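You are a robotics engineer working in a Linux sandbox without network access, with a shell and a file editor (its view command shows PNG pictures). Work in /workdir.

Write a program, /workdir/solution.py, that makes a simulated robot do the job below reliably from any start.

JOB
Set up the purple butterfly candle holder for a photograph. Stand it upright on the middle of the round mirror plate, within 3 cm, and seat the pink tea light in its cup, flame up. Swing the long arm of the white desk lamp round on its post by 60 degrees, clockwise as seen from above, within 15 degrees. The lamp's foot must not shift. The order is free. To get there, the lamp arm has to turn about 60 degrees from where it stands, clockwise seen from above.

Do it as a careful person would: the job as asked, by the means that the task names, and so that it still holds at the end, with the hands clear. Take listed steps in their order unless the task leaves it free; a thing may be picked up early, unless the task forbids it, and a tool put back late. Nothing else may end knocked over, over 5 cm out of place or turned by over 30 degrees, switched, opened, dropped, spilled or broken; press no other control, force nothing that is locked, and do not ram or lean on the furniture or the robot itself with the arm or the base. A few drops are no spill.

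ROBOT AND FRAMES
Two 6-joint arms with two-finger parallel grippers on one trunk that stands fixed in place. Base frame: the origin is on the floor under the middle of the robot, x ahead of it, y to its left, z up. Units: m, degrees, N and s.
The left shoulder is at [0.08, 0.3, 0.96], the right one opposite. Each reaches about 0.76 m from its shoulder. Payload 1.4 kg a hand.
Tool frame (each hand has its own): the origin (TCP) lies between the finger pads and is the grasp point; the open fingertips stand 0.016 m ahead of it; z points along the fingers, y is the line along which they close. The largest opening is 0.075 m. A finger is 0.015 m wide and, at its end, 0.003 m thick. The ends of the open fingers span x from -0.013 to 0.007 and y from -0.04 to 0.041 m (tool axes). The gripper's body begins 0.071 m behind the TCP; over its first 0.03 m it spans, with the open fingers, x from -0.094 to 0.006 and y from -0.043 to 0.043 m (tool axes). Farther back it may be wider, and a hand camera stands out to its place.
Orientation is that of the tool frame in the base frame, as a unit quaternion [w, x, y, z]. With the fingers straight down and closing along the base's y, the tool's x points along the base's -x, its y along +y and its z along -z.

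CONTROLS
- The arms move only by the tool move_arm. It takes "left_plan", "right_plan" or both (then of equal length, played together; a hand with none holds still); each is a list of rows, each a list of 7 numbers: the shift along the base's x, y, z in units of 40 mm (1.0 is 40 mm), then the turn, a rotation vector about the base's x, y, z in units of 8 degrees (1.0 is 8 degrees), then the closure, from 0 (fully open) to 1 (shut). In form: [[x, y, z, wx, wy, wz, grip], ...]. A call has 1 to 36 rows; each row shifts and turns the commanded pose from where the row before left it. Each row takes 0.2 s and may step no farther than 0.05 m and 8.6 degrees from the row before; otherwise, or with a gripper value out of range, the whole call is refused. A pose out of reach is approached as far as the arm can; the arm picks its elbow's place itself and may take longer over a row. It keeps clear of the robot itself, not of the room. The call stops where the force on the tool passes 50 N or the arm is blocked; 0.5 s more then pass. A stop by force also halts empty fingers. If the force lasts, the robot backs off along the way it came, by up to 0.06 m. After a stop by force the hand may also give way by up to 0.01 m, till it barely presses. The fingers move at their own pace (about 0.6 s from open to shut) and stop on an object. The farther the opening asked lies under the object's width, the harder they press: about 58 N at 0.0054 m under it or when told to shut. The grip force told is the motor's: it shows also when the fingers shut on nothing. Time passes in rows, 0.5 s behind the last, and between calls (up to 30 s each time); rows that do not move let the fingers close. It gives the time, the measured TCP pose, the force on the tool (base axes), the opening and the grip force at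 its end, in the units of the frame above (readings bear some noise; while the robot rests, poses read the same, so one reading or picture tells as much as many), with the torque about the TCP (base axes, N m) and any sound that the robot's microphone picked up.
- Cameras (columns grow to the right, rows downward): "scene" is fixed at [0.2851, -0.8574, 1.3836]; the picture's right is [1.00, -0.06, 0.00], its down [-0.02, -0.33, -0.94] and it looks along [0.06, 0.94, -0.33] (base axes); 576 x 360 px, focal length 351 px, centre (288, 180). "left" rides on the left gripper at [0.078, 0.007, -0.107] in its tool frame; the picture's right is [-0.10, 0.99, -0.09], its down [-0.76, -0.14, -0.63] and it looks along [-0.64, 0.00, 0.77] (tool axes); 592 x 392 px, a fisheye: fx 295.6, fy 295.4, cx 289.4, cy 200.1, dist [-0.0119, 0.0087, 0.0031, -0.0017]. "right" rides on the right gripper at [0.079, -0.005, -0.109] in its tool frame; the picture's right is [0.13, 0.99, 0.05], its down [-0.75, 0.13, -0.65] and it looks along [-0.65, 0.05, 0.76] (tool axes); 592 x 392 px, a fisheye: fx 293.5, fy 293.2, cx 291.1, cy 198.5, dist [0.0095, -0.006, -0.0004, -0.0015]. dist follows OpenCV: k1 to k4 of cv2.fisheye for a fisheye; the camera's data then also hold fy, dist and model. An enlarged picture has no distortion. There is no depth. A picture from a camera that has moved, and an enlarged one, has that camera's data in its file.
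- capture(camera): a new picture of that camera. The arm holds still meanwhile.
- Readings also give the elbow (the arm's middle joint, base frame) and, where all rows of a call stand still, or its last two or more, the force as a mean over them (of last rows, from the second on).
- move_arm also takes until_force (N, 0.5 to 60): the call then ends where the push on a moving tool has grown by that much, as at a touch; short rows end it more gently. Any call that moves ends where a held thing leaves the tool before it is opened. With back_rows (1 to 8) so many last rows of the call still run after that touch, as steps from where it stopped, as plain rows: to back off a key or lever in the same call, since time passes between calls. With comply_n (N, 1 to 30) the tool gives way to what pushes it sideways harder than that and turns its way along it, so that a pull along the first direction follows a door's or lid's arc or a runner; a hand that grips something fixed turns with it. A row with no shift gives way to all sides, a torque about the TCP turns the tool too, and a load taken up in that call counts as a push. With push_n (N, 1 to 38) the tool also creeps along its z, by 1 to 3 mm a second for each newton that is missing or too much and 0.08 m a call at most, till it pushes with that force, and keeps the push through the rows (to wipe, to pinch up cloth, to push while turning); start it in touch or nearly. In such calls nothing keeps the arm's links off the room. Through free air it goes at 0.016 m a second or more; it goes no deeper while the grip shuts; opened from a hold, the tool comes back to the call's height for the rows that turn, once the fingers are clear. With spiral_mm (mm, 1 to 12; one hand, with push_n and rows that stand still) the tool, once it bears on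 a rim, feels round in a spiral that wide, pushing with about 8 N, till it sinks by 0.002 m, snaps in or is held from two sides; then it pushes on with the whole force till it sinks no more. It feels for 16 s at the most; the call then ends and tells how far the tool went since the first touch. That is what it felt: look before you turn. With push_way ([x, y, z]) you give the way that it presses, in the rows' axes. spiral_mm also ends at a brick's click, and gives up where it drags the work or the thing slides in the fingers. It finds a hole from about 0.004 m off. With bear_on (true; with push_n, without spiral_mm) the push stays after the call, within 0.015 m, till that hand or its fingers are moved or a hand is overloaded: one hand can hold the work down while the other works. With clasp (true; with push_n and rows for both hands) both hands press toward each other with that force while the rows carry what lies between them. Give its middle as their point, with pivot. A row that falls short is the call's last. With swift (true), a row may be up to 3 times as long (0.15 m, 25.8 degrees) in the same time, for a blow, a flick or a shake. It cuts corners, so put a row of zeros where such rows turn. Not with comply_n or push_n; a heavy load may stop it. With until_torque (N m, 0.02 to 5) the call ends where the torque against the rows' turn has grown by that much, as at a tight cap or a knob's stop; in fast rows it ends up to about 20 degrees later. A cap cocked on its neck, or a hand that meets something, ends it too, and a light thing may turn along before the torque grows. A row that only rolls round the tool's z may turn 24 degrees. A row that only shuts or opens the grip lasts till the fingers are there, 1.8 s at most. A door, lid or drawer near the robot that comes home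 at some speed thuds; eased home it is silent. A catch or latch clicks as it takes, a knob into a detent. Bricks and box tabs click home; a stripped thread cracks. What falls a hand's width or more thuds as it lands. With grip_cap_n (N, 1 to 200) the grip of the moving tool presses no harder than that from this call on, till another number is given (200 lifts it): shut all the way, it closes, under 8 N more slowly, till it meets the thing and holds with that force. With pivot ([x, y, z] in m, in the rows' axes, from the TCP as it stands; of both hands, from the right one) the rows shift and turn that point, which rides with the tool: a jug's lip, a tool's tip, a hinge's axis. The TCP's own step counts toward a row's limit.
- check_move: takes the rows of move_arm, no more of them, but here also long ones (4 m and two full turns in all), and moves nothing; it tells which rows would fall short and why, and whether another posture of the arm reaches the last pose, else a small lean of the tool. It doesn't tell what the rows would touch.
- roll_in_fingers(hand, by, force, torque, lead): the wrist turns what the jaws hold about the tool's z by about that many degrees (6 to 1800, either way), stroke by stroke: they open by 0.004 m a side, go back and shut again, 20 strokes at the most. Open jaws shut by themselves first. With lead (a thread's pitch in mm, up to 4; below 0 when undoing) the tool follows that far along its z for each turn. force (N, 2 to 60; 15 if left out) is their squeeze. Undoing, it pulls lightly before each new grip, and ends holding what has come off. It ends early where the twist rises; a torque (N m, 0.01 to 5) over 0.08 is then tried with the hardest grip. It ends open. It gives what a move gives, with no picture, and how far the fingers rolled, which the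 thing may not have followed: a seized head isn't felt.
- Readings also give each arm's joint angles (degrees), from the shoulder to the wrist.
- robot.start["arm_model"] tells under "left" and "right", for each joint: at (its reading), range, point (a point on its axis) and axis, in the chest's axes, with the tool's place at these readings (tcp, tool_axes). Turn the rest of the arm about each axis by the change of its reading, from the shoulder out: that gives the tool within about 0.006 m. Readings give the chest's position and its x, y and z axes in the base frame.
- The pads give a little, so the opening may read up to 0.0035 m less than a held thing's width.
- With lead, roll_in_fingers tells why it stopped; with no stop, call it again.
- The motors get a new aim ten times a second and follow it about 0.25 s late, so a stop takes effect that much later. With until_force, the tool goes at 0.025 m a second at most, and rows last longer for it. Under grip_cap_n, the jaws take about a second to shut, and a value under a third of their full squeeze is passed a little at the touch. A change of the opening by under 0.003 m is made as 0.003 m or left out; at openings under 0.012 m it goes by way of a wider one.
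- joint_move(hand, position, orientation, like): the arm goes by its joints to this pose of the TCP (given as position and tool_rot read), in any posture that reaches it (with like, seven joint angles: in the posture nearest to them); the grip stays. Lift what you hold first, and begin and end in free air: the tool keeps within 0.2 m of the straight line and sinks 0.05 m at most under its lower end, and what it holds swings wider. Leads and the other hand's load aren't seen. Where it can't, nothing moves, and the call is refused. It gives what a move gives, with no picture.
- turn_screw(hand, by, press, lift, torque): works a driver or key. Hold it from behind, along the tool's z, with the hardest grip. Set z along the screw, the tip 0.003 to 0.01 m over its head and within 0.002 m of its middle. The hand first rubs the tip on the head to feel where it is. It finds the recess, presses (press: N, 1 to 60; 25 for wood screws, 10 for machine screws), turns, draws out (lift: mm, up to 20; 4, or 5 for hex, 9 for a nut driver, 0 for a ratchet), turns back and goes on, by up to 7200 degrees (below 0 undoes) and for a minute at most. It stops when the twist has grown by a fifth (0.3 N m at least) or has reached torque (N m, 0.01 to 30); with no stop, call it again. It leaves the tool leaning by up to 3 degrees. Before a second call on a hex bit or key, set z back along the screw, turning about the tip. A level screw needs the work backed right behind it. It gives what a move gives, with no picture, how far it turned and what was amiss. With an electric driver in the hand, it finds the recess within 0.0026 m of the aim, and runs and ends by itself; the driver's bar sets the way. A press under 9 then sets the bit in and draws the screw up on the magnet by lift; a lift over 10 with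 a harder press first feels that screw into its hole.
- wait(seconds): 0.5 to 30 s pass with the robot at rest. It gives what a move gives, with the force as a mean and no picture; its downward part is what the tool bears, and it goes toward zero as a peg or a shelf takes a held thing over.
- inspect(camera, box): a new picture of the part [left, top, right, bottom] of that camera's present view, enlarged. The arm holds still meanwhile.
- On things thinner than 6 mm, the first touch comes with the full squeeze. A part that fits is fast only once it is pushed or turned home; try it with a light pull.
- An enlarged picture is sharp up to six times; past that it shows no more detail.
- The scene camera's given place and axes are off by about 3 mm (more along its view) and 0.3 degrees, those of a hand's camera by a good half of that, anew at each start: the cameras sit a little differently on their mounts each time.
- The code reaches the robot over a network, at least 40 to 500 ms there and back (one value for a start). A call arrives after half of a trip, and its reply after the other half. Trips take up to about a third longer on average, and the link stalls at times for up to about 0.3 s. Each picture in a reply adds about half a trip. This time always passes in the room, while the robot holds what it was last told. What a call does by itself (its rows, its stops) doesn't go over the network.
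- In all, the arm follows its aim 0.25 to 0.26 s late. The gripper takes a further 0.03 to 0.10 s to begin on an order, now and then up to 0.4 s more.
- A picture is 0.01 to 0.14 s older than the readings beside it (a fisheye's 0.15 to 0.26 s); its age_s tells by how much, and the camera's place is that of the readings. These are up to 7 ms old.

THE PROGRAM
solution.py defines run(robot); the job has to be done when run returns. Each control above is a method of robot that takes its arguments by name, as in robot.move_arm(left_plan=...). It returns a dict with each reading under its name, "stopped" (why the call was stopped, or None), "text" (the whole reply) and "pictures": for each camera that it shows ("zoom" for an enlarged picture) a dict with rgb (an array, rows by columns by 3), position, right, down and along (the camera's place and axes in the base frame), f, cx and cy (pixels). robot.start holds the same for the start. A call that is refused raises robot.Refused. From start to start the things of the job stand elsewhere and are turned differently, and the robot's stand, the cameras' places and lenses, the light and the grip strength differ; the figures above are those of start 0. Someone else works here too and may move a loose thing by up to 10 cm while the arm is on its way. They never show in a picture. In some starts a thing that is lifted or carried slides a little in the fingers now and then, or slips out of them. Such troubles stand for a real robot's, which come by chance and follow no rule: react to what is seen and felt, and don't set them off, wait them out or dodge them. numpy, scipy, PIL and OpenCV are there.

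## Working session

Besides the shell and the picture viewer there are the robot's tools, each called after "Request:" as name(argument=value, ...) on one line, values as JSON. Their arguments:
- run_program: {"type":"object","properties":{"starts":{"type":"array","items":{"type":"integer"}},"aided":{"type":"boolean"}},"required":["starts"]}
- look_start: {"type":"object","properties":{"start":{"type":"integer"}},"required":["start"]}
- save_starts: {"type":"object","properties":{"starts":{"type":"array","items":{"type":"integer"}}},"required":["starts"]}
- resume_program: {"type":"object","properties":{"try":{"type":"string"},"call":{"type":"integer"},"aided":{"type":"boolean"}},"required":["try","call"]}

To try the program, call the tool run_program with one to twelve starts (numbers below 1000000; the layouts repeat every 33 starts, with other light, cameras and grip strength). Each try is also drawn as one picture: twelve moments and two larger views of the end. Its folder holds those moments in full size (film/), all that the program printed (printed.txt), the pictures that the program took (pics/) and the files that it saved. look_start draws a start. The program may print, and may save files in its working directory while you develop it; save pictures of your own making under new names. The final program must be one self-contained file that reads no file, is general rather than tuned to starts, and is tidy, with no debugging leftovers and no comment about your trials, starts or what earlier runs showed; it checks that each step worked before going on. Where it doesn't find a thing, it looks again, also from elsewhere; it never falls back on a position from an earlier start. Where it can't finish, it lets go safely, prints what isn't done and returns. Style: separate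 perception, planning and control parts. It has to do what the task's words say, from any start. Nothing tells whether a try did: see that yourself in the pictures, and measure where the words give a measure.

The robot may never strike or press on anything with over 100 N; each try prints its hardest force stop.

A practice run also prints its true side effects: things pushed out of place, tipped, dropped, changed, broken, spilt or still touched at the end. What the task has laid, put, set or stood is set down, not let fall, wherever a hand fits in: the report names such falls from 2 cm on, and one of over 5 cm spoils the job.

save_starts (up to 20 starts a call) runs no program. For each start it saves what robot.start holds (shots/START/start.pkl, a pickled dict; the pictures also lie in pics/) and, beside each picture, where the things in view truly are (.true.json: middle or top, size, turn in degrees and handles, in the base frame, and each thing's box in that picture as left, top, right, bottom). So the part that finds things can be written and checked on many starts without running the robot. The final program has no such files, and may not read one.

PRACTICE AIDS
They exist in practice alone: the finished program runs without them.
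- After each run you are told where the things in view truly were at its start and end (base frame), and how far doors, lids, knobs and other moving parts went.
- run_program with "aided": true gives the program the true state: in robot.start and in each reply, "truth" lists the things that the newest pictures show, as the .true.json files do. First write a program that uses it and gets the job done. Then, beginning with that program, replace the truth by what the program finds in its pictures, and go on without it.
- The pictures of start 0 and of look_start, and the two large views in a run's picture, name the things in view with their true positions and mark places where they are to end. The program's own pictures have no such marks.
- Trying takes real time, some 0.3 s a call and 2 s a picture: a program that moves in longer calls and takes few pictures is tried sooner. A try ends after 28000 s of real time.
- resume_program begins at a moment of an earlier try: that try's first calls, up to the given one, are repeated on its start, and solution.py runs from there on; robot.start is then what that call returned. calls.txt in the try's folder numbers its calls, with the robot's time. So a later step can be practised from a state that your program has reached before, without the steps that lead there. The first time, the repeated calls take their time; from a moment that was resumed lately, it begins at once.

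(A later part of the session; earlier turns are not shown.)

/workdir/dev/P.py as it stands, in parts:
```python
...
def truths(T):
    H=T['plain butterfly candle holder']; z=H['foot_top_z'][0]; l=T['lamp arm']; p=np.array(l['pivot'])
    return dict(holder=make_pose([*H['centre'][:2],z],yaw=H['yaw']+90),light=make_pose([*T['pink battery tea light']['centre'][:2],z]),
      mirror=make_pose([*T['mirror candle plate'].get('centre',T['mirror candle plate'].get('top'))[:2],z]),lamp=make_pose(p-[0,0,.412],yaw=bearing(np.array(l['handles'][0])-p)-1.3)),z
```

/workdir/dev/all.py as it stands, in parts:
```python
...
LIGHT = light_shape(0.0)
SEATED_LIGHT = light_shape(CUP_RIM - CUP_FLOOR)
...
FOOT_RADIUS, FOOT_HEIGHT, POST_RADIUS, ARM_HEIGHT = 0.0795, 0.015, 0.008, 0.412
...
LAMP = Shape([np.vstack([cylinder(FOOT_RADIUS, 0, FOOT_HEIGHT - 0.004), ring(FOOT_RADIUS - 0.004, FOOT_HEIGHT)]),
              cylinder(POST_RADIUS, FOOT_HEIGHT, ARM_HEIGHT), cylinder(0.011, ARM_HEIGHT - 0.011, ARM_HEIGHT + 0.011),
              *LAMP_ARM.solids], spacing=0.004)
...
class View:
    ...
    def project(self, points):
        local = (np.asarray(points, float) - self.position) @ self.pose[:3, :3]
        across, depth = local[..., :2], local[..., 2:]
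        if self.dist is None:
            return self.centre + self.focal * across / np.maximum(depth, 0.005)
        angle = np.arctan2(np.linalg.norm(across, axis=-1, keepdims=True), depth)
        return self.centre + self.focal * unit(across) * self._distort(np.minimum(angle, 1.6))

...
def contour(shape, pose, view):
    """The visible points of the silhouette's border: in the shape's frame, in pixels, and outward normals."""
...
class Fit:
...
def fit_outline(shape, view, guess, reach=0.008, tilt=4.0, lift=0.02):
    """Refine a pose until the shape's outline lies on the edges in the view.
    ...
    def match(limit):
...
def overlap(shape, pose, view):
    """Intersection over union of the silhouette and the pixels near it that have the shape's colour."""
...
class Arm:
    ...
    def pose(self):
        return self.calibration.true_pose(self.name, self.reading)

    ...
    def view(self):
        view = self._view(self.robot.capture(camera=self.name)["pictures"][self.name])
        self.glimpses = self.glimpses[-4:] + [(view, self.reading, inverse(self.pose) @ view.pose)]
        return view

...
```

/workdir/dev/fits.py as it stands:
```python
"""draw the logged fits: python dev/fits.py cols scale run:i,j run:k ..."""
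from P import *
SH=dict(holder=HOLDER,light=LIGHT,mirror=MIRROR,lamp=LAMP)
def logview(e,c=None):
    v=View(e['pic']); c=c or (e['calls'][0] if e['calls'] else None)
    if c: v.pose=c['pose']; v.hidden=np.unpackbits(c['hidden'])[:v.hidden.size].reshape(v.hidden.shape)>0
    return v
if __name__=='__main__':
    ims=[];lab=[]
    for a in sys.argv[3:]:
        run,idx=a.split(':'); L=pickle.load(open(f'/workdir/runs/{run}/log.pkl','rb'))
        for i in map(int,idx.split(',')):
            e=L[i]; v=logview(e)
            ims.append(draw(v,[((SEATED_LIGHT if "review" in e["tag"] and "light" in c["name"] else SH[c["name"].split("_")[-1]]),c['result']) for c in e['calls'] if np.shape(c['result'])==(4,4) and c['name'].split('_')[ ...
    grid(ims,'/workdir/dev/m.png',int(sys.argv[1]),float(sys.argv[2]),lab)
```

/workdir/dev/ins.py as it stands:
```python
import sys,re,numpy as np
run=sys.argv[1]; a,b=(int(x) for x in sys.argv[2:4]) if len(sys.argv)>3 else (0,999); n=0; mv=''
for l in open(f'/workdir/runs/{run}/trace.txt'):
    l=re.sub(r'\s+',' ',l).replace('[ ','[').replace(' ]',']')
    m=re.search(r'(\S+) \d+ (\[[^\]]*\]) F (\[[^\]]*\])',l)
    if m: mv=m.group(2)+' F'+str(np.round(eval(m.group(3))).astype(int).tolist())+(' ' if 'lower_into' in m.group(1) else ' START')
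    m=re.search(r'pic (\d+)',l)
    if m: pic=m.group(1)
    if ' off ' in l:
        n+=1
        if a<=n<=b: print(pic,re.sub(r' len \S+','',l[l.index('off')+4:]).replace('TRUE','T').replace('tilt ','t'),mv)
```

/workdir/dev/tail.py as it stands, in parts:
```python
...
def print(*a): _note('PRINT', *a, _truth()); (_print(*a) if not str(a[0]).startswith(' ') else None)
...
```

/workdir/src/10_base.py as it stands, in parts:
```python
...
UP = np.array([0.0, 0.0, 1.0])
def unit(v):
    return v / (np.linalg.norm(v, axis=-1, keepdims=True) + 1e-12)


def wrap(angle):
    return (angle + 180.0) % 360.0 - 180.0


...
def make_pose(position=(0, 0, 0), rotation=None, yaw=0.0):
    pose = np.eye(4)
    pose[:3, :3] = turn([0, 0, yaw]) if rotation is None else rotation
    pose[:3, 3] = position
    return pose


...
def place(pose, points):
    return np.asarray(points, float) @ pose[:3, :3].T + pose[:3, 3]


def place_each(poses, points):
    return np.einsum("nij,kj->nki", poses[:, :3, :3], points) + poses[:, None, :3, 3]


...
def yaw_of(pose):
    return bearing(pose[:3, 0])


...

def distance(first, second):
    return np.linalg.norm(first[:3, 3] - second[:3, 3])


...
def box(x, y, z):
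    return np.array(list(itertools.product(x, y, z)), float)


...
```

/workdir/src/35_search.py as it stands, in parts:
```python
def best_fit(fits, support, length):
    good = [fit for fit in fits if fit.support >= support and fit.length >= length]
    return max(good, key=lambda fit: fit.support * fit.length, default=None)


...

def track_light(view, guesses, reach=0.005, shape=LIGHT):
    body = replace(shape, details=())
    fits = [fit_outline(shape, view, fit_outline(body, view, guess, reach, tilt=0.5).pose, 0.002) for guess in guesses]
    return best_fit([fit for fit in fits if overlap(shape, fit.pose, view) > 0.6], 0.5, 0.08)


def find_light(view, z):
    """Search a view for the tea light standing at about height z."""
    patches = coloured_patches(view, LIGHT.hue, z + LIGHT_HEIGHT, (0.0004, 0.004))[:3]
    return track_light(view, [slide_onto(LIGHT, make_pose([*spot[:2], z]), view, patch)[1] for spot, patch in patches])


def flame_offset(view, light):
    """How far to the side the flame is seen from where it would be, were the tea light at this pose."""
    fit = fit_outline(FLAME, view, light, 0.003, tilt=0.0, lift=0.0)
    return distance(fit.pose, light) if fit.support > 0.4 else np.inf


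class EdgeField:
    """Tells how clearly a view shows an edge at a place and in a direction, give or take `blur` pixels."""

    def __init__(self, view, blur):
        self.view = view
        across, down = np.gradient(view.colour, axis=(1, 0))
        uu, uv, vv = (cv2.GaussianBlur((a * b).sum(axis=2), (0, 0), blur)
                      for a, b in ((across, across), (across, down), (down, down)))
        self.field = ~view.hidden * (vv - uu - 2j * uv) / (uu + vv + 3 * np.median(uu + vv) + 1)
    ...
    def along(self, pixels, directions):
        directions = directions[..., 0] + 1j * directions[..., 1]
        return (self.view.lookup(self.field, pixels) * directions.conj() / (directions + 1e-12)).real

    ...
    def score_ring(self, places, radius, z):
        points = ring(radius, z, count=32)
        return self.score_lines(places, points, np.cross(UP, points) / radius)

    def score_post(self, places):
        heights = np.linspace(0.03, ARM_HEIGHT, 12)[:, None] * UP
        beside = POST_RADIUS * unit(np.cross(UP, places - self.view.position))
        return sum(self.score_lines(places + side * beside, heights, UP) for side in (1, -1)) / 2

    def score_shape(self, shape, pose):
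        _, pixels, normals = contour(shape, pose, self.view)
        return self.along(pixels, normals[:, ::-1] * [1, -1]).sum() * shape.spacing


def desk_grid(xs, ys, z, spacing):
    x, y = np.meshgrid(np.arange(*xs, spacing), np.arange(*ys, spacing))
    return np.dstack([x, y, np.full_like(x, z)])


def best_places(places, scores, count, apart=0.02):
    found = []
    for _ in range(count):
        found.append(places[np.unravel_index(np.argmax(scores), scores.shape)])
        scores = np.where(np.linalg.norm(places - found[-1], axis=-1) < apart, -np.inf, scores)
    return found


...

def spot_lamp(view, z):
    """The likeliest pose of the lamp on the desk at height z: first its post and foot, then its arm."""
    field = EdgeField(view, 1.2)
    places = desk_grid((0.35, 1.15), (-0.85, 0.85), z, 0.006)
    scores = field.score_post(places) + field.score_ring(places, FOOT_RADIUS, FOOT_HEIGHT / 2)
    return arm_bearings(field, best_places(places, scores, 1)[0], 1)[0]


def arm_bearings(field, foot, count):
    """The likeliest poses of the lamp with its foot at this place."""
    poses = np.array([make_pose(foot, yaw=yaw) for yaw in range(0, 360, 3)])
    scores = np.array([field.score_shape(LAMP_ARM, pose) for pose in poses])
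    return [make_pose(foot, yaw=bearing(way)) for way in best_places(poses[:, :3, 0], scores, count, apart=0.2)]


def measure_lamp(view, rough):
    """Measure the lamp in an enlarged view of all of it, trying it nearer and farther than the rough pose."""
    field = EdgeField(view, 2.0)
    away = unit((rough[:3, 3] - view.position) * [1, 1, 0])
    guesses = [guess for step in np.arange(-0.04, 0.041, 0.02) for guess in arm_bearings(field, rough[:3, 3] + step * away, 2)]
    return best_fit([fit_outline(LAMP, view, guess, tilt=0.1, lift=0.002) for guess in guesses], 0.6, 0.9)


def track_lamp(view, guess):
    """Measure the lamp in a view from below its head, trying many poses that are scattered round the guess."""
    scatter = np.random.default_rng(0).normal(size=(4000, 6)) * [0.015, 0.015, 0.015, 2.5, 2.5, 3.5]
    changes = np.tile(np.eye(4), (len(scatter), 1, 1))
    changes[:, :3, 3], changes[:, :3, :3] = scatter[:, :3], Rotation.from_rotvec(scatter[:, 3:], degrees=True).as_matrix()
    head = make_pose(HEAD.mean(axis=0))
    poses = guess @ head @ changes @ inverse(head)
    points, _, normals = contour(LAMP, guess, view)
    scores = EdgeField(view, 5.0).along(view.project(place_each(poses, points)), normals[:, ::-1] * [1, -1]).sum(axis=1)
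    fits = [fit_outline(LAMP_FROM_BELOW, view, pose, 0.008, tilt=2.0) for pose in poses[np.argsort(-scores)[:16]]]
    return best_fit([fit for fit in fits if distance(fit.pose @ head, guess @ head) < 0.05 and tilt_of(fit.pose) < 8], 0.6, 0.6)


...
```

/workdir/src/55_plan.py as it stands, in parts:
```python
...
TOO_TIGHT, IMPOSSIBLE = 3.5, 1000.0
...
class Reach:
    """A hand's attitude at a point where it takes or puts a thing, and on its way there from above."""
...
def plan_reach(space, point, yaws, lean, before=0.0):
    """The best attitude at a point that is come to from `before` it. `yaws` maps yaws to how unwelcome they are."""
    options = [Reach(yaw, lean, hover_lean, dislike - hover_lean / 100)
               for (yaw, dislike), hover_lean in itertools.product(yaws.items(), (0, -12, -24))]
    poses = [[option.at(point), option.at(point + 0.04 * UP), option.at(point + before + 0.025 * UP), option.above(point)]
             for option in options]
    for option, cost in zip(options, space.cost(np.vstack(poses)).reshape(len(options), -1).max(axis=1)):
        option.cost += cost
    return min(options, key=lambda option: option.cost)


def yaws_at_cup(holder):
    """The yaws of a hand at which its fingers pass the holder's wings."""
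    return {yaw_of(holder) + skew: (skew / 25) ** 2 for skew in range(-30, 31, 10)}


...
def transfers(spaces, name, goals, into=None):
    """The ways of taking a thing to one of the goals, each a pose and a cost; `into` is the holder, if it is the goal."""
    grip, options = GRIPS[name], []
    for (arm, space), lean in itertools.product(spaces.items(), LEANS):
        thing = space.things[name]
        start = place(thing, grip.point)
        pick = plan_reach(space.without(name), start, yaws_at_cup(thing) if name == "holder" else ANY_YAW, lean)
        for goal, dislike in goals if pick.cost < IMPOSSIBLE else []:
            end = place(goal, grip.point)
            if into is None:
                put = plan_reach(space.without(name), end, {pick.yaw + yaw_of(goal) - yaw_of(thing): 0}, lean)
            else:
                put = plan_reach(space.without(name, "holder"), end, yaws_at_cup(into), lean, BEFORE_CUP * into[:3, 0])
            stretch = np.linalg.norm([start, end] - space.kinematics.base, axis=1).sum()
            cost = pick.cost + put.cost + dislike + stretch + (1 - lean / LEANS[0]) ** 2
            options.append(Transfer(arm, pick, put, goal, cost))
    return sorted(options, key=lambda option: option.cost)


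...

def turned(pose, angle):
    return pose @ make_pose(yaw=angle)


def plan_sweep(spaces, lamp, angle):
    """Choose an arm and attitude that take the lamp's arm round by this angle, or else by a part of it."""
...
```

```bash
cd /workdir && cat dev/lampt.py; python dev/lampt.py 019_start30 | head -30; python dev/ins.py 019_start27 0 100 | head -60
```

```text
import pickle,sys,numpy as np
for run in sys.argv[1:]:
    L=pickle.load(open(f'/workdir/runs/{run}/log.pkl','rb')); last=None; print(run)
    for i,e in enumerate(L):
        T=e['truth'].get('lamp arm')
        if not T: continue
        s=(T['pivot'],T['handles'][0],T['now'])
        est=[(c['name'],np.round(c['result'][:3,3]*1000),round(np.degrees(np.arctan2(c['result'][1,0],c['result'][0,0]))%360,1)) for c in e['calls'] if c['name'] in('track_lamp','measure_lamp') and c['result'] is not None]
        if s!=last or (est and i<14):
            d=np.array(s[1])-s[0]; b=np.degrees(np.arctan2(d[1],d[0]))%360; print('  ',i,s,'bearing %.1f foot %.1f'%(b-1.3,b-s[2]),*[' '.join(map(str,x)) for x in est]); last=s
019_start30
   0 ([0.907, -0.015, 1.182], [0.676, -0.144, 1.189], 50.0) bearing 207.9 foot 159.2
   5 ([0.907, -0.015, 1.182], [0.676, -0.144, 1.189], 50.0) bearing 207.9 foot 159.2 measure_lamp [905.  -9. 764.] 208.2
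   6 ([0.907, -0.015, 1.182], [0.676, -0.144, 1.189], 50.0) bearing 207.9 foot 159.2 track_lamp [917. -17. 784.] 208.0
   7 ([0.906, -0.013, 1.182], [0.643, 0.016, 1.189], 16.6) bearing 172.4 foot 157.1
   8 ([0.906, -0.013, 1.182], [0.643, 0.016, 1.189], 16.6) bearing 172.4 foot 157.1 measure_lamp [904.  -6. 765.] 173.0
   9 ([0.906, -0.013, 1.182], [0.643, 0.016, 1.189], 16.6) bearing 172.4 foot 157.1 track_lamp [896. -33. 784.] 175.1
   10 ([0.906, -0.013, 1.182], [0.679, 0.122, 1.189], -8.0) bearing 148.0 foot 157.3
   11 ([0.906, -0.013, 1.182], [0.679, 0.122, 1.189], -8.0) bearing 148.0 foot 157.3 measure_lamp [904.  -6. 765.] 148.7
34 [-2.1 1. 9.5] free 8.4 slid 0.6 sup 0.68 T [-2. 0. 11.4] t2  [276.3 16.6 811.7] F[2, -3, -1] START
35 [-0.1 -1. 5.9] free 8.4 slid 0.7 sup 0.67 T [0. -2. 7.4] t2  [278.1 15. 807.6] F[3, -2, -1] 
36 [-1.3 -0.4 1.9] free 8.4 slid 0.5 sup 0.68 T [-2. -1. 3.4] t1  [277.6 16.1 803.5] F[3, -4, -1] 
37 [-0.9 -0.9 2.] free 8.4 slid 0.4 sup 0.67 T [-1. -2. 3.4] t1  [278.2 15.9 803.5] F[3, -1, -2] 
38 [-0.7 -1. 1.6] free 8.4 slid 0.4 sup 0.69 T [-1. -2. 3.4] t1  [278.4 15.9 803.5] F[1, -1, -1] 
39 [-1. -0.8 1.2] free 8.4 slid 0.4 sup 0.68 T [-1. -1. 2.4] t1  [278.4 16.4 803.] F[2, -3, -1] 
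40 [-0.2 1. 0.8] free 8.4 slid 0.6 sup 0.67 T [0. 0. 2.4] t1  [279.5 18. 802.3] F[4, -3, -2] 
41 [0. 1.4 -0.1] free 8.4 slid 0.6 sup 0.66 T [0. 1. 1.4] t1  [279.4 18.3 801.6] F[3, -3, -1] 
42 [0. 1.5 0.] free 8.4 slid 0.5 sup 0.66 T [0. 1. 1.4] t1  [279.3 18.3 801.6] F[1, -1, -2] 
43 [0.5 1. 0.] free 8.4 slid 0.5 sup 0.66 T [0. 0. 1.4] t1  [279.1 17.3 801.6] F[-1, 0, -1] 
44 [1. 0.4 0.3] free 8.4 slid 0.3 sup 0.65 T [1. 0. 1.4] t1  [279.2 16.5 801.8] F[-1, 1, -1] 
45 [0.9 0.5 0.3] free 8.4 slid 0.5 sup 0.64 T [1. 0. 1.4] t1  [278.9 16.3 801.8] F[0, 0, -1] 
46 [1.3 -0.2 0.9] free 8.4 slid 0.3 sup 0.67 T [1. -1. 2.4] t1  [279.2 16. 802.3] F[-2, 0, -1] 
47 [1.5 -0.5 0.8] free 8.4 slid 0.0 sup 0.65 T [1. -1. 2.4] t1  [279.1 15.7 802.3] F[2, -2, -1] 
48 [-2.2 -0.6 1.1] free 8.4 slid 0.9 sup 0.65 T [-2. -1. 2.4] t1  [275.9 15.5 802.7] F[-1, 1, -2] 
49 [-2. -0.6 1.1] free 8.4 slid 0.6 sup 0.66 T [-2. -1. 2.4] t1  [277.1 16.3 802.8] F[1, 0, 0] 
50 [-0.8 -2.2 -0.1] free 8.4 slid 0.6 sup 0.67 T [-1. -3. 1.4] t1  [278.5 15.2 801.4] F[0, 0, -1] 
51 [-0.9 0.4 0.5] free 8.4 slid 0.6 sup 0.65 T [-1. -1. 1.4] t1  [278.7 17.4 802.2] F[-1, 2, -1] 
52 [1.9 -0.7 -0.5] free 8.4 slid 0.8 sup 0.66 T [2. -2. 1.4] t1  [281.1 16.6 800.9] F[2, -3, 0] 
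53 [0.5 0.7 -1.3] free 8.4 slid 0.6 sup 0.63 T [0. 0. 0.4] t1  [279.4 17.6 800.2] F[-1, 0, -1] 
57 [2.2 7.7 7.9] free 8.1 slid 0.4 sup 0.72 T [2. 7. 9.4] t2  [280.1 23.3 809.8] F[4, -3, -2] START
58 [-0.8 -0.9 4.7] free 8.1 slid 0.2 sup 0.64 T [-1. -2. 5.4] t1  [277.1 15.1 806.1] F[6, -4, -2] 
59 [0.6 -2. 3.3] free 8.1 slid 0.2 sup 0.65 T [0. -3. 4.4] t1  [278.4 14.4 804.6] F[2, -2, 0] 
60 [-2.6 1.5 0.5] free 8.1 slid 0.3 sup 0.63 T [-3. 0. 1.4] t1  [275.6 17.7 801.8] F[3, -3, -2] 
61 [-2.2 0.6 0.3] free 8.1 slid 0.1 sup 0.66 T [-3. 0. 1.4] t1  [276.6 17.3 801.6] F[0, -1, -1] 
62 [0.1 -1.8 -0.2] free 8.1 slid 0.6 sup 0.65 T [0. -3. 0.4] t1  [279.3 15.5 801.] F[-2, 1, 0] 
63 [0.8 -1.4 -0.3] free 8.1 slid 0.3 sup 0.64 T [0. -2. 0.4] t1  [280. 16. 800.8] F[1, -3, -2] 
64 [-0.1 -0.1 0.3] free 8.1 slid 0.2 sup 0.65 T [-1. -1. 1.4] t1  [279.2 17. 801.4] F[1, -1, 0] 
65 [1.3 -0.3 0.] free 8.1 slid 0.1 sup 0.63 T [1. -1. 1.4] t1  [280.5 17.1 801.] F[2, -3, -1] 
66 [0.2 1.3 -0.9] free 8.1 slid 0.3 sup 0.65 T [0. 0. -0.6] t1  [279.1 18.3 800.1] F[1, -3, -1] 
67 [0.2 1.2 -1.] free 8.1 slid 0.3 sup 0.64 T [0. 0. -0.6] t1  [278.9 18.2 800.] F[0, -1, -2] 
68 [1.1 0.2 -2.] free 8.1 slid 0.6 sup 0.63 T [1. -1. -0.6] t1  [279. 16.5 799.3] F[3, -1, -2] 
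69 [0.8 0.4 -2.1] free 8.1 slid 0.2 sup 0.65 T [0. 0. -1.6] t1  [278.4 16.7 798.9] F[4, -3, -1] 
70 [0. -0.2 -3.2] free 8.1 slid 0.3 sup 0.62 T [-1. -1. -2.6] t1  [277.6 15.9 797.9] F[4, -2, 0] 
71 [0.2 -0.8 -4.8] free 8.1 slid 0.2 sup 0.59 T [0. -1. -3.6] t1  [277.9 15.5 796.3] F[2, -2, 0] 
72 [-0.6 0.4 -7.8] free 8.1 slid 0.2 sup 0.61 T [-2. 0. -6.6] t1  [277.4 17.4 793.] F[2, -3, -1] 
```

```bash
cd /workdir && python dev/tr.py 019_start21 108 200 | grep -v "plan_light\|find_glue\|_lamp\|lower_into_cup>nudge" | cut -c1-170; python dev/tr.py 019_start1 135 182 | grep -v "plan_light\|find_glue\|_lamp\|lower_into_cup>nudge" | cut -c1-170
```

```text
 110 #43 r holding 10 [442. -201.2 808.9] w62
 110 track_holder 17 0.1s [419.6 -212.7 755.5] yaw -13.7 tilt 1.4 sup 0.55 len 0.35
 112 #45 r holding 6 [442.2 -205.4 789.4] w62
 113 #46 r holding>trim>nudge 3 [437.1 -205.7 781.1] w62
 114 #47 r holding>trim>nudge 2 [437.2 -206. 781.4] w62
 115 #48 r holding>trim>nudge 2 [439.5 -205.7 783.9] w62
 117 #49 r holding>set_opening 3 [439.6 -205.7 784.] w43
 118 #50 r holding>holds 1 [439.6 -205.7 784.] w43
 119 #51 r holding>settle 3 [432.5 -206.4 801.3] w43
 120 #52 r holding>settle>trim>nudge 4 [440.2 -205.8 815.] w43
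 120 #53 pic 18 r holding>check_hold TRUE H [ 431 -205  845] y-13.0 t1
 120 track_holder 18 0.1s [419.3 -211.8 789.5] yaw -12.9 tilt 0.8 sup 0.72 len 0.43
 124 #54 r set_down>carry>travel 16 [341.7 5.2 824.8] w43
 124 #55 pic 19 r set_down>check_hold TRUE H [337  -8 852] y15.0 t1
 124 track_holder 19 0.1s [327.9 -10.1 797.8] yaw 15.0 tilt 1.6 sup 0.70 len 0.42
 126 #56 r set_down>settle 3 [339.4 4.3 799.] w43
 126 #57 pic 20 r set_down>locate_mirror>view TRUE H [337  -9 828] y15.0 t2
 126 find_mirror 20 0.6s None
 126 track_mirror 20 0.0s [320.6 -15.7 758.2] yaw 0.7 tilt 0.8 sup 0.91 len 0.28
 128 #58 r set_down>trim>nudge 3 [336.4 1.9 792.2] w43
 129 #59 r set_down>trim>nudge 3 [334.4 1.7 789.7] w43
 130 #60 r set_down>trim>nudge 2 [331.2 0.8 788.7] w43
 131 #61 r set_down>trim>nudge 2 [332.1 -0.4 787.8] w43
 132 #62 r holding>set_opening 3 [333.1 0. 785.7] w57
 135 #63 r holding 11 [317.8 -5.3 901.4] w57
 135 #64 pic 21 r review>locate>view TRUE H [325 -15 817] y15.0 t0
 135 find_holder 21 0.3s [315.9 -15.1 766.4] yaw 15.1 tilt 1.2 sup 0.81 len 0.48
 135 track_holder 22 0.1s [315.9 -13.9 766.5] yaw 14.9 tilt 1.5 sup 0.85 len 0.49
 135 find_mirror 23 0.9s [323.2 -14.6 762.1] yaw 0.0 tilt 0.7 sup 0.87 len 0.31
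 135 track_light 24 0.2s None
 142 #68 r approach>hover>park>travel 23 [251.4 -333.5 1002.] w57
 145 #69 l approach>hover>travel 11 [356.2 338.6 910.3] w75
 145 find_light 25 0.3s [373.4 314.7 760.8] yaw -0.1 tilt 4.1 sup 0.64 len 0.17
 145 track_light 26 0.1s [371.9 315.6 766.] yaw -0.0 tilt 2.3 sup 0.80 len 0.21
 150 #72 l approach>hover>travel 11 [357. 320.9 910.8] w75
 150 find_light 27 0.4s [378.4 316.1 756.7] yaw -0.0 tilt 2.7 sup 0.62 len 0.16
 150 track_light 28 0.2s [375.5 316.9 765.1] yaw -0.0 tilt 1.7 sup 0.81 len 0.21
 153 #75 l holding>set_opening 3 [357.5 320.5 912.6] w57
 155 #76 l holding 8 [368.7 320.1 813.8] w57
 155 track_light 29 0.2s [379. 318.4 764.2] yaw -0.1 tilt 1.9 sup 0.77 len 0.20
 157 #78 l holding 6 [370.1 321.5 789.5] w57
 158 #79 l holding>trim>nudge 2 [369.4 321.5 784.6] w57
 160 #80 l holding>set_opening 3 [369.5 321.4 783.1] w36
 161 #81 l holding>holds 1 [369.5 321.4 783.1] w36
 162 #82 l holding>settle 4 [365.5 321.2 814.1] w36
 163 #83 l holding>settle>trim>nudge 3 [370.8 322. 822.2] w36
 163 #84 pic 30 l holding>check_hold TRUE L [376 322 817] y34.0 t2
 163 track_light 30 0.2s [382.2 318.4 800.5] yaw -0.2 tilt 1.9 sup 0.78 len 0.19
 172 #85 l insert>carry>travel 36 [367.6 8.6 826.3] w36
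 172 #86 pic 31 l insert>check_hold TRUE L [369   4 819] y39.0 t1
 172 track_light 31 0.1s [375.8 1.9 808.] yaw 5.0 tilt 0.7 sup 0.78 len 0.18
 172 find_holder 32 0.8s [329.2 -15.9 773.5] yaw 12.2 tilt 1.2 sup 0.75 len 0.39
 172 track_holder 33 0.1s [329.5 -15.8 773.5] yaw 13.1 tilt 0.9 sup 0.70 len 0.42
 174 #89 l insert 5 [330.2 -5.9 816.2] w36
 174 #90 pic 34 l insert>lower_into_cup TRUE L [331 -11 808] y38.0 t3
 174 PRINT off [-1.2 3. 5.] free 8.5 slid 0.8 sup 0.65 len 0.27 TRUE [-2. 2. 7.4] tilt 3
 176 PRINT off [-0. 2.1 4.1] free 8.5 slid 0.3 sup 0.63 len 0.27 TRUE [0. 2. 6.4] tilt 2
 177 #94 pic 36 l insert>lower_into_cup TRUE H [324 -18 817] y13.0 t0 TRUE L [332 -16 806] y38.0 t1
 177 PRINT off [1.3 0.8 3.] free 8.5 slid 0.4 sup 0.63 len 0.27 TRUE [0. 0. 5.4] tilt 1
 178 PRINT off [1.3 1. 3.] free 8.5 slid 0.2 sup 0.64 len 0.28 TRUE [0. 0. 5.4] tilt 1
 179 #98 pic 38 l insert>lower_into_cup TRUE H [323 -21 817] y11.0 t0 TRUE L [330 -19 805] y37.0 t1
 179 PRINT off [0.4 0.9 2.6] free 8.5 slid 0.1 sup 0.64 len 0.26 TRUE [-1. 1. 4.4] tilt 1
 180 #100 pic 39 l insert>lower_into_cup TRUE L [329 -19 802] y37.0 t1
 180 PRINT off [0.2 1.6 -1.7] free 8.5 slid 0.4 sup 0.65 len 0.26 TRUE [-1. 1. 1.4] tilt 1
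 181 PRINT off [-0.4 1.6 -1.8] free 8.5 slid 0.3 sup 0.63 len 0.24 TRUE [-2. 2. 1.4] tilt 1
 183 PRINT off [0.3 0.7 -1.3] free 8.5 slid 0.6 sup 0.64 len 0.25 TRUE [-1. 0. 0.4] tilt 0
 184 #106 pic 42 l insert>lower_into_cup TRUE L [330 -23 800] y37.0 t0
 184 PRINT off [1.4 -1. -2.9] free 8.5 slid 0.2 sup 0.67 len 0.25 TRUE [0. -1. -0.6] tilt 0
 185 #108 pic 43 l insert>lower_into_cup TRUE H [321 -24 817] y9.0 t0
 185 PRINT off [0.2 0.2 -3.9] free 8.5 slid 0.5 sup 0.64 len 0.24 TRUE [-1. 0. -0.6] tilt 0
 186 PRINT off [0.4 0.2 -4.] free 8.5 slid 0.3 sup 0.65 len 0.24 TRUE [-1. 0. -0.6] tilt 0
 187 #112 pic 45 l insert>lower_into_cup TRUE L [328 -23 796] y37.0 t0
 187 PRINT off [0.7 -0.6 -6.1] free 8.5 slid 0.3 sup 0.65 len 0.24 TRUE [-1. 0. -4.6] tilt 0
 189 #113 l holding>set_opening 3 [326.7 -17.7 803.4] w52
 192 #114 l holding 11 [313.7 -18.6 928.7] w52
 192 #115 pic 46 l review>locate>view TRUE H [319 -27 817] y7.0 t0 TRUE L [327 -26 786] y37.0 t0
 192 find_holder 46 0.6s [319.6 -31.3 771.3] yaw 5.7 tilt 0.8 sup 0.73 len 0.41
 192 track_holder 47 0.1s [320. -31.1 770.6] yaw 5.6 tilt 0.8 sup 0.82 len 0.46
 192 find_mirror 48 0.6s [334.8 -20.1 765.8] yaw -0.0 tilt 2.3 sup 0.98 len 0.35
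 192 track_light 49 0.1s [327.6 -31.4 773.6] yaw 5.6 tilt 1.1 sup 0.74 len 0.17
 192 PRINT seat [-0.7 -0.8 -0.5] 1.119739217162821 TRUE [0. 0. -14.6] tilt 0
 199 #119 l park>travel 26 [229.5 343.7 1004.6] w52
 199 PRINT Not done: set() TRUE [0. 0. -14.6] tilt 0
 136 #71 l holding>set_opening 3 [354.8 249.8 911.9] w57
 138 #72 l holding 8 [370. 256.1 811.8] w57
 138 track_light 25 0.5s [380. 252. 765.1] yaw 0.0 tilt 0.6 sup 0.76 len 0.20
 140 #74 l holding 6 [370.7 254.1 789.9] w57
 141 #75 l holding>trim>nudge 2 [369.7 254.6 786.3] w57
 143 #76 l holding>set_opening 3 [367.4 255.7 784.] w37
 144 #77 l holding>holds 1 [367.4 255.7 784.] w37
 146 #78 l holding>settle 4 [365.1 255.6 816.3] w37
 147 #79 l holding>settle>trim>nudge 3 [369.8 255. 823.] w37
 147 #80 pic 26 l holding>check_hold TRUE L [374 257 821] y103.0 t1
 147 track_light 26 0.1s [382.4 254.2 802.2] yaw -0.3 tilt 1.2 sup 0.72 len 0.18
 152 #81 l insert>carry>travel 23 [338.6 83.1 828.1] w37
 152 #82 pic 27 l insert>check_hold TRUE L [341  86 826] y118.0 t1
 152 track_light 27 0.2s [348.8 80.8 808.6] yaw 14.6 tilt 0.9 sup 0.71 len 0.18
 152 find_holder 28 0.3s [333.6 23.7 770.] yaw 75.5 tilt 0.4 sup 0.66 len 0.39
 152 track_holder 29 0.1s [333.5 23.8 770.4] yaw 75.6 tilt 0.4 sup 0.67 len 0.40
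 155 #85 l insert 5 [326.5 35. 823.] w37
 155 #86 pic 30 l insert>lower_into_cup TRUE L [329  38 820] y118.0 t2
 155 PRINT off [0.1 1.7 14.4] free 6.8 slid 0.3 sup 0.56 len 0.23 TRUE [-1. 1. 16.4] tilt 2
 156 #88 pic 31 l insert>lower_into_cup TRUE H [330  26 821] y76.0 t0 TRUE L [332  35 816] y118.0 t1
 156 PRINT off [0.2 1.8 11.5] free 6.8 slid 0.3 sup 0.60 len 0.24 TRUE [0. 1. 12.4] tilt 1
 157 #90 pic 32 l insert>lower_into_cup TRUE L [331  32 812] y118.0 t1
 157 PRINT off [-1.7 1.4 6.9] free 6.8 slid 0.3 sup 0.54 len 0.20 TRUE [-3. 0. 8.4] tilt 1
 158 #92 pic 33 l insert>lower_into_cup TRUE H [334  21 821] y76.0 t0 TRUE L [332  31 806] y118.0 t1
 158 PRINT off [-2.9 2.2 1.5] free 6.8 slid 0.2 sup 0.54 len 0.21 TRUE [-4. 2. 2.4] tilt 1
 160 #94 pic 34 l insert>lower_into_cup TRUE L [335  28 805] y118.0 t2
 160 PRINT off [-1.9 1.8 0.6] free 6.8 slid 0.3 sup 0.55 len 0.22 TRUE [-3. 1. 1.4] tilt 2
 161 PRINT off [-2. 1.9 0.5] free 6.8 slid 0.1 sup 0.55 len 0.21 TRUE [-3. 1. 1.4] tilt 2
 162 #98 pic 36 l insert>lower_into_cup TRUE H [338  17 821] y77.0 t0 TRUE L [338  26 805] y118.0 t3
 162 PRINT off [-0.6 0.9 0.2] free 6.8 slid 0.8 sup 0.56 len 0.22 TRUE [-2. 1. 1.4] tilt 3
 163 PRINT off [-0.6 0.9 0.2] free 6.8 slid 0.3 sup 0.56 len 0.22 TRUE [-2. 1. 1.4] tilt 3
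 164 PRINT off [-0.3 0.6 -0.2] free 6.8 slid 0.8 sup 0.59 len 0.23 TRUE [-2. 1. 1.4] tilt 3
 166 #104 pic 39 l insert>lower_into_cup TRUE H [341  14 821] y77.0 t0 TRUE L [341  23 804] y118.0 t4
 166 PRINT off [0.3 0.5 -0.1] free 6.8 slid 0.1 sup 0.57 len 0.22 TRUE [-2. 1. 0.4] tilt 4
 167 #106 pic 40 l insert>lower_into_cup TRUE L [341  23 801] y118.0 t4
 167 PRINT off [0.7 0.2 -2.4] free 6.8 slid 1.3 sup 0.60 len 0.23 TRUE [-2. 2. -2.6] tilt 4
 168 PRINT off [-0.4 1. -3.4] free 6.8 slid 0.2 sup 0.58 len 0.23 TRUE [-2. 2. -2.6] tilt 5
 169 #110 pic 42 l insert>lower_into_cup TRUE H [344   9 821] y77.0 t0 TRUE L [343  18 801] y118.0 t6
 169 PRINT off [-0.6 0.8 -3.4] free 6.8 slid 1.0 sup 0.64 len 0.25 TRUE [-3. 1. -2.6] tilt 6
 170 PRINT off [-0. 1.2 -5.1] free 6.8 slid 0.1 sup 0.66 len 0.25 TRUE [-2. 2. -4.6] tilt 7
 172 #113 l holding>set_opening 3 [340.3 14.9 799.8] w52
 175 #114 l holding 11 [328.9 9.4 922.2] w52
 175 #115 pic 44 l review>locate>view TRUE H [349  -1 821] y78.0 t0 TRUE L [350   8 790] y118.0 t0
 175 find_holder 44 0.7s [353. -6.7 770.6] yaw 77.5 tilt 0.7 sup 0.65 len 0.32
 175 track_holder 45 0.1s [353. -6.4 770.4] yaw 77.2 tilt 0.5 sup 0.78 len 0.40
 175 find_mirror 46 0.7s [338.2 26.7 765.6] yaw 0.0 tilt 1.9 sup 0.98 len 0.30
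 175 track_light 47 0.1s [353.3 1.7 773.8] yaw 77.2 tilt 0.8 sup 0.71 len 0.16
 175 PRINT seat [-1.5 0.2 -0.1] 0.7902720670532857 TRUE [-1. 1. -13.6] tilt 0
 175 plan_holder left lean 12 yaws 67 -10 hover 0 cost 1.3 goal [337.9 26.6 768.4] yaw 0.0 tilt 0.0
 180 #119 l hover>travel 14 [316.3 35.8 908.8] w52
 180 find_mirror 48 0.9s [339.2 26.2 767.6] yaw -0.0 tilt 2.2 sup 0.95 len 0.29
 180 plan_holder left lean 12 yaws 67 -10 hover 0 cost 1.3 goal [339.1 25.8 770.4] yaw 0.0 tilt 0.0
```

```bash
cd /workdir && cat > dev/t33.py <<'E'
import re,glob,numpy as np
for f in sorted(glob.glob('/workdir/runs/01[789]_*/trace.txt')):
    F=[];D=[];prev=None
    for l in open(f):
        m=re.match(r'\s*\d+ #\d+ (\w) (\S+) \d+ \[([^\]]*)\] F (\[[^\]]*\])',l)
        if not m: continue
        z=float(m.group(3).split()[2]); fo=eval(m.group(4))
        if 'lamp' not in m.group(2): F.append((round(np.linalg.norm(fo)),round(fo[2]),m.group(2).split('>')[-3:-1]))
        if 'trim' in m.group(2): D.append(prev-z)
        else: prev=z
    print(f.split('/')[-2],sorted(F)[-2:],'down %.0f up %.0f'%(max(D),-min(D)))
E
python dev/t33.py; cat dev/t14.py
```

```text
017_start0 [(7, 0, ['carry', 'travel']), (10, -1, ['trim', 'nudge'])] down 13 up 22
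017_start6 [(9, 0, ['set_down', 'settle']), (9, 7, ['trim', 'nudge'])] down 9 up 24
017_start9 [(5, 0, ['trim', 'nudge']), (5, 1, ['stand_holder', 'holding'])] down 8 up 10
018_start0 [(12, 11, ['lower_into_cup', 'nudge']), (13, 13, ['lower_into_cup', 'nudge'])] down 12 up 20
018_start1 [(9, 1, ['stand_holder', 'holding']), (9, 6, ['trim', 'nudge'])] down 19 up 15
018_start2 [(12, 12, ['lower_into_cup', 'nudge']), (13, 13, ['lower_into_cup', 'nudge'])] down 18 up 21
018_start3 [(10, 10, ['seat_light', 'holding']), (10, 10, ['seat_light', 'holding'])] down 13 up 18
018_start4 [(9, -1, ['carry', 'travel']), (10, -1, ['hover', 'travel'])] down 10 up 16
018_start5 [(6, 1, ['seat_light', 'holding']), (7, 1, ['stand_holder', 'holding'])] down 11 up 11
018_start7 [(9, 8, ['lower_into_cup', 'nudge']), (13, 0, ['carry', 'travel'])] down 20 up 23
018_start8 [(8, -2, ['holding', 'settle']), (9, 1, ['carry', 'travel'])] down 18 up 12
019_start1 [(7, 0, ['carry', 'travel']), (9, -1, ['set_down', 'settle'])] down 14 up 14
019_start15 [(10, -2, ['lower_into_cup', 'nudge']), (14, 0, ['carry', 'travel'])] down 11 up 11
019_start2 [(10, 7, ['trim', 'nudge']), (10, 8, ['trim', 'nudge'])] down 11 up 12
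019_start21 [(7, 3, ['trim', 'nudge']), (7, 4, ['trim', 'nudge'])] down 11 up 14
019_start27 [(7, 5, ['trim', 'nudge']), (8, -2, ['lower_into_cup', 'nudge'])] down 12 up 9
019_start29 [(8, 1, ['hover', 'travel']), (8, 2, ['stand_holder', 'holding'])] down 12 up 11
019_start3 [(8, 8, ['trim', 'nudge']), (12, 11, ['trim', 'nudge'])] down 11 up 22
019_start30 [(20, 20, ['stand_holder', 'holding']), (44, 44, ['trim', 'nudge'])] down 24 up 8
019_start32 [(9, -1, ['stand_holder', 'holding']), (11, -1, ['carry', 'travel'])] down 10 up 14
019_start7 [(7, 3, ['trim', 'nudge']), (11, 0, ['carry', 'travel'])] down 16 up 7
from P import *
rng=np.random.default_rng(int(sys.argv[2]) if len(sys.argv)>2 else 0); D=float(sys.argv[1])
def sh(t): return '| None' if t is None else '| %.1f %s %d %.0f %.0f'%(t.cost,t.arm[0],t.pick.lean,t.pick.yaw,t.put.yaw)
for s in range(33):
    st=pickle.load(open(f'/workdir/shots/{s}/start.pkl','rb')); T,z=truths(LY[s]); ch=make_pose(st['chest position'])
    K={h:Kinematics(st['arm_model'][h],ch) for h in('left','right')}
    W=dict(T,platform=ch); W['lamp']=turned(W['lamp'],-60)
    if 'silicone glue mat' in LY[s]: m=LY[s]['silicone glue mat']; W['glue gun']=make_pose(m['centre'],yaw=m['yaw']+90)@inverse(MAT)
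    else: m=LY[s]['cordless glue gun']; W['glue gun']=make_pose([*m['centre'][:2],z],yaw=m['yaw'])@make_pose([-.022,0,0])
    sp={h:Space(K[h],W) for h in K}; o=[]; t=time.time()
    a=plan_holder(sp,W); o.append(sh(a))
    if a is None:
        a=plan_handover(sp,W,'holder'); o.append(sh(a)+str(a.goal[:2,3])); W['holder']=a.goal
        a=plan_holder(sp,W); o.append(sh(a))
    W['holder']=a.goal
    b=plan_light(sp,W); o.append(sh(b))
    print(s,*o,'%.1fs'%(time.time()-t))
```

```bash
cd /workdir && cat > /tmp/ed.py <<'E'
import re
def sub(path, old, new):
    s=open(path).read(); assert s.count(old)==1,(path,old,s.count(old)); open(path,'w').write(s.replace(old,new))
def between(path,a,b,new):
    s=open(path).read(); i=s.index(a); j=s.index(b,i); open(path,'w').write(s[:i]+new+s[j:])
E
cp /tmp/ed.py dev/ed.py; cd dev; python - <<'E'
from ed import *
P='../src/55_plan.py'
between(P,'def yaws_at_cup','ANY_YAW','''def yaws_at_cup(holder, lean):
    """The yaws at which a hand passes the holder's wings; the more it leans away from them, the more there are."""
    room = 1.3 * (lean + 4)
    return {yaw_of(holder) + skew: 2 * ((abs(skew) + 2) / room) ** 2 for skew in range(-20, 21, 5) if abs(skew) < room}


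''')
sub(P,'''    options = [Reach(yaw, lean, hover_lean, dislike - hover_lean / 100)
''','''    if not yaws:
        return Reach(0, lean, 0, IMPOSSIBLE)
    options = [Reach(yaw, lean, hover_lean, dislike - hover_lean / 100)
''')
sub(P,'yaws_at_cup(thing)','yaws_at_cup(thing, lean)')
sub(P,'yaws_at_cup(into)','yaws_at_cup(into, lean)')
S='../src/35_search.py'
between(S,'def track_light','def find_light','''def track_light(view, guesses):
    body = replace(LIGHT, details=())
    fits = [fit_outline(LIGHT, view, fit_outline(body, view, guess, 0.005, tilt=0.5).pose, 0.002) for guess in guesses]
    return best_fit([fit for fit in fits if overlap(LIGHT, fit.pose, view) > 0.6], 0.5, 0.08)


''')
sub(S,'''class EdgeField:''','''def is_seated(view, seat):
    """Whether the tea light fills its seat, with its flame where it belongs."""
    return overlap(SEATED_LIGHT, seat, view) > 0.7 and flame_offset(view, seat) < 0.003


class EdgeField:''')
between(S,'    def score_shape','def desk_grid','''    def score_poses(self, shape, guess, poses):
        """The summed edge score of a shape's outline at each of many poses near a guess."""
        points, _, normals = contour(shape, guess, self.view)
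        return self.along(self.view.project(place_each(poses, points)), normals[:, ::-1] * [1, -1]).sum(axis=1)


''')
between(S,'def spot_lamp','def track_lamp','''def spot_lamp(view, z):
    """The likeliest place of the lamp's post and foot on the desk at height z, as a pose."""
    field = EdgeField(view, 1.2)
    places = desk_grid((0.35, 1.15), (-0.85, 0.85), z, 0.006)
    scores = field.score_post(places) + field.score_ring(places, FOOT_RADIUS, FOOT_HEIGHT / 2)
    return make_pose(best_places(places, scores, 1)[0])


def measure_lamp(view, rough, tilt):
    """Measure the lamp in a view of all of it, trying its arm all round and its foot near the rough place."""
    field = EdgeField(view, 2.0)
    away = unit((rough[:3, 3] - view.position) * [1, 1, 0])
    shifts = box(np.linspace(-0.06, 0.06, 13), (-0.003, 0, 0.003), np.linspace(-0.012, 0.012, 9))
    shifts = np.array([make_pose(shift) for shift in shifts @ [away, np.cross(UP, away), UP]])
    guesses = []
    for yaw in range(0, 360, 4):
        guess = turned(rough, yaw)
        scores = field.score_poses(LAMP, guess, shifts @ guess)
        guesses.append((scores.max(), shifts[scores.argmax()] @ guess))
    guesses.sort(key=lambda guess: -guess[0])
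    return best_fit([fit_outline(LAMP, view, guess, 0.005, tilt, 0.004) for _, guess in guesses[:10]], 0.6, 0.9)


''')
sub(S,'''    points, _, normals = contour(LAMP, guess, view)
    scores = EdgeField(view, 5.0).along(view.project(place_each(poses, points)), normals[:, ::-1] * [1, -1]).sum(axis=1)
''','''    scores = EdgeField(view, 5.0).score_poses(LAMP, guess, poses)
''')
sub(P,'''def turned(pose, angle):
    return pose @ make_pose(yaw=angle)


''','')
sub('../src/10_base.py','''def distance(''','''def turned(pose, angle):
    return pose @ make_pose(yaw=angle)


def distance(''')
E
cat > t32.py <<'E'
from fits import *
seen=set()
for f in sorted(glob.glob('h/*.pkl'))[::-1]:
    for i,e in pickle.load(open(f,'rb')).items():
        for c in e['calls']:
            if c['name']=='measure_lamp':
                key=(f.split('start')[1],round(e['truth']['lamp arm']['now']/10),i>20)
                if key in seen and 'start2' not in f: continue
                seen.add(key)
                v=logview(e); true=truths(e['truth'])[0]['lamp']; t0=time.time()
                t=measure_lamp(v,make_pose(c['args'][0][:3,3]),0.2)
                d=lambda p:'%s %6.1f'%((1000*(p-true)[:3,3]).round(),wrap(yaw_of(p)-yaw_of(true)))
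                print(f[2:-4],i,d(t.pose),'%.2f %.2f %.1fs'%(t.support,t.length,time.time()-t0))
E
(python t32.py > /tmp/a.txt &) ; python t14.py 0; sleep 20; cat /tmp/a.txt | paste - - | cut -c1-140
```

```text
0 | 1.8 l 12 -2 0 | 0.9 l 12 0 0 3.3s
1 | 9.4 r 12 14 0 | 8.4 l 12 15 0 4.9s
2 | None | 3.4 r 12 -9 -9[0.26 0.  ] | 2.3 l 12 -9 30 | 1.4 l 12 0 35 3.6s
3 | 4.1 l 5 32 105 | 1.3 l 5 0 105 6.0s
4 | 4.0 r 5 11 15 | 2.1 l 5 45 15 3.4s
5 | 2.6 r 5 15 30 | 1.1 l 12 0 30 4.9s
6 | 2.3 r 12 3 0 | 1.5 l 5 0 0 4.1s
7 | 2.7 r 5 2 60 | 1.1 l 12 0 60 3.0s
8 | 1.9 r 12 3 15 | 1.0 l 12 30 15 3.6s
9 | 1.9 r 12 -6 15 | 1.1 l 12 -15 15 2.4s
10 | 2.5 r 12 -14 -15 | 1.2 l 12 45 -15 3.0s
11 | 4.3 r 12 15 0 | 1.4 l 12 0 0 3.6s
12 | 1.8 r 12 -10 0 | 0.9 l 12 0 0 2.4s
13 | 4.7 r -2 25 -15 | 1.0 l 12 0 -15 2.6s
14 | 2.2 r 12 -16 45 | 1.1 l 12 0 45 3.0s
15 | 2.0 r 12 6 30 | 1.1 l 12 15 30 4.0s
16 | 2.7 r 12 11 60 | 1.0 l 12 0 60 4.7s
17 | 1.9 r 12 11 0 | 1.1 l 12 15 0 2.4s
18 | 4.7 r 5 7 60 | 1.7 l 12 15 60 2.7s
19 | 4.3 r 12 -15 30 | 3.3 l 5 30 25 4.3s
20 | 1.9 r 12 -11 0 | 1.2 l 12 45 0 3.2s
21 | 4.9 r 12 -14 15 | 4.1 l 12 0 10 6.1s
22 | 2.4 r 12 -8 15 | 1.3 l 12 45 15 3.3s
23 | 2.4 l 12 13 60 | 0.9 l 12 0 60 4.2s
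24 | 3.5 l 12 21 0 | 0.9 l 12 -15 0 4.7s
25 | 2.6 r 12 -6 75 | 1.2 r 12 30 75 4.0s
26 | 3.0 l 12 15 10 | 1.1 l 12 15 15 3.1s
27 | 2.8 r 12 -13 -45 | 1.6 l 5 30 -45 2.9s
28 | 3.0 r 5 -7 15 | 1.4 l 12 45 15 2.6s
29 | 8.2 r -2 -19 90 | 2.5 l 12 0 75 4.3s
30 | None | 3.4 r 12 11 11[0.26 0.  ] | 2.6 l 12 11 75 | 1.0 l 12 0 75 3.3s
31 | 2.3 r 12 -6 15 | 1.1 l 12 0 15 3.2s
32 | 5.5 r 12 -12 30 | 4.6 l 12 -135 25 6.3s
```

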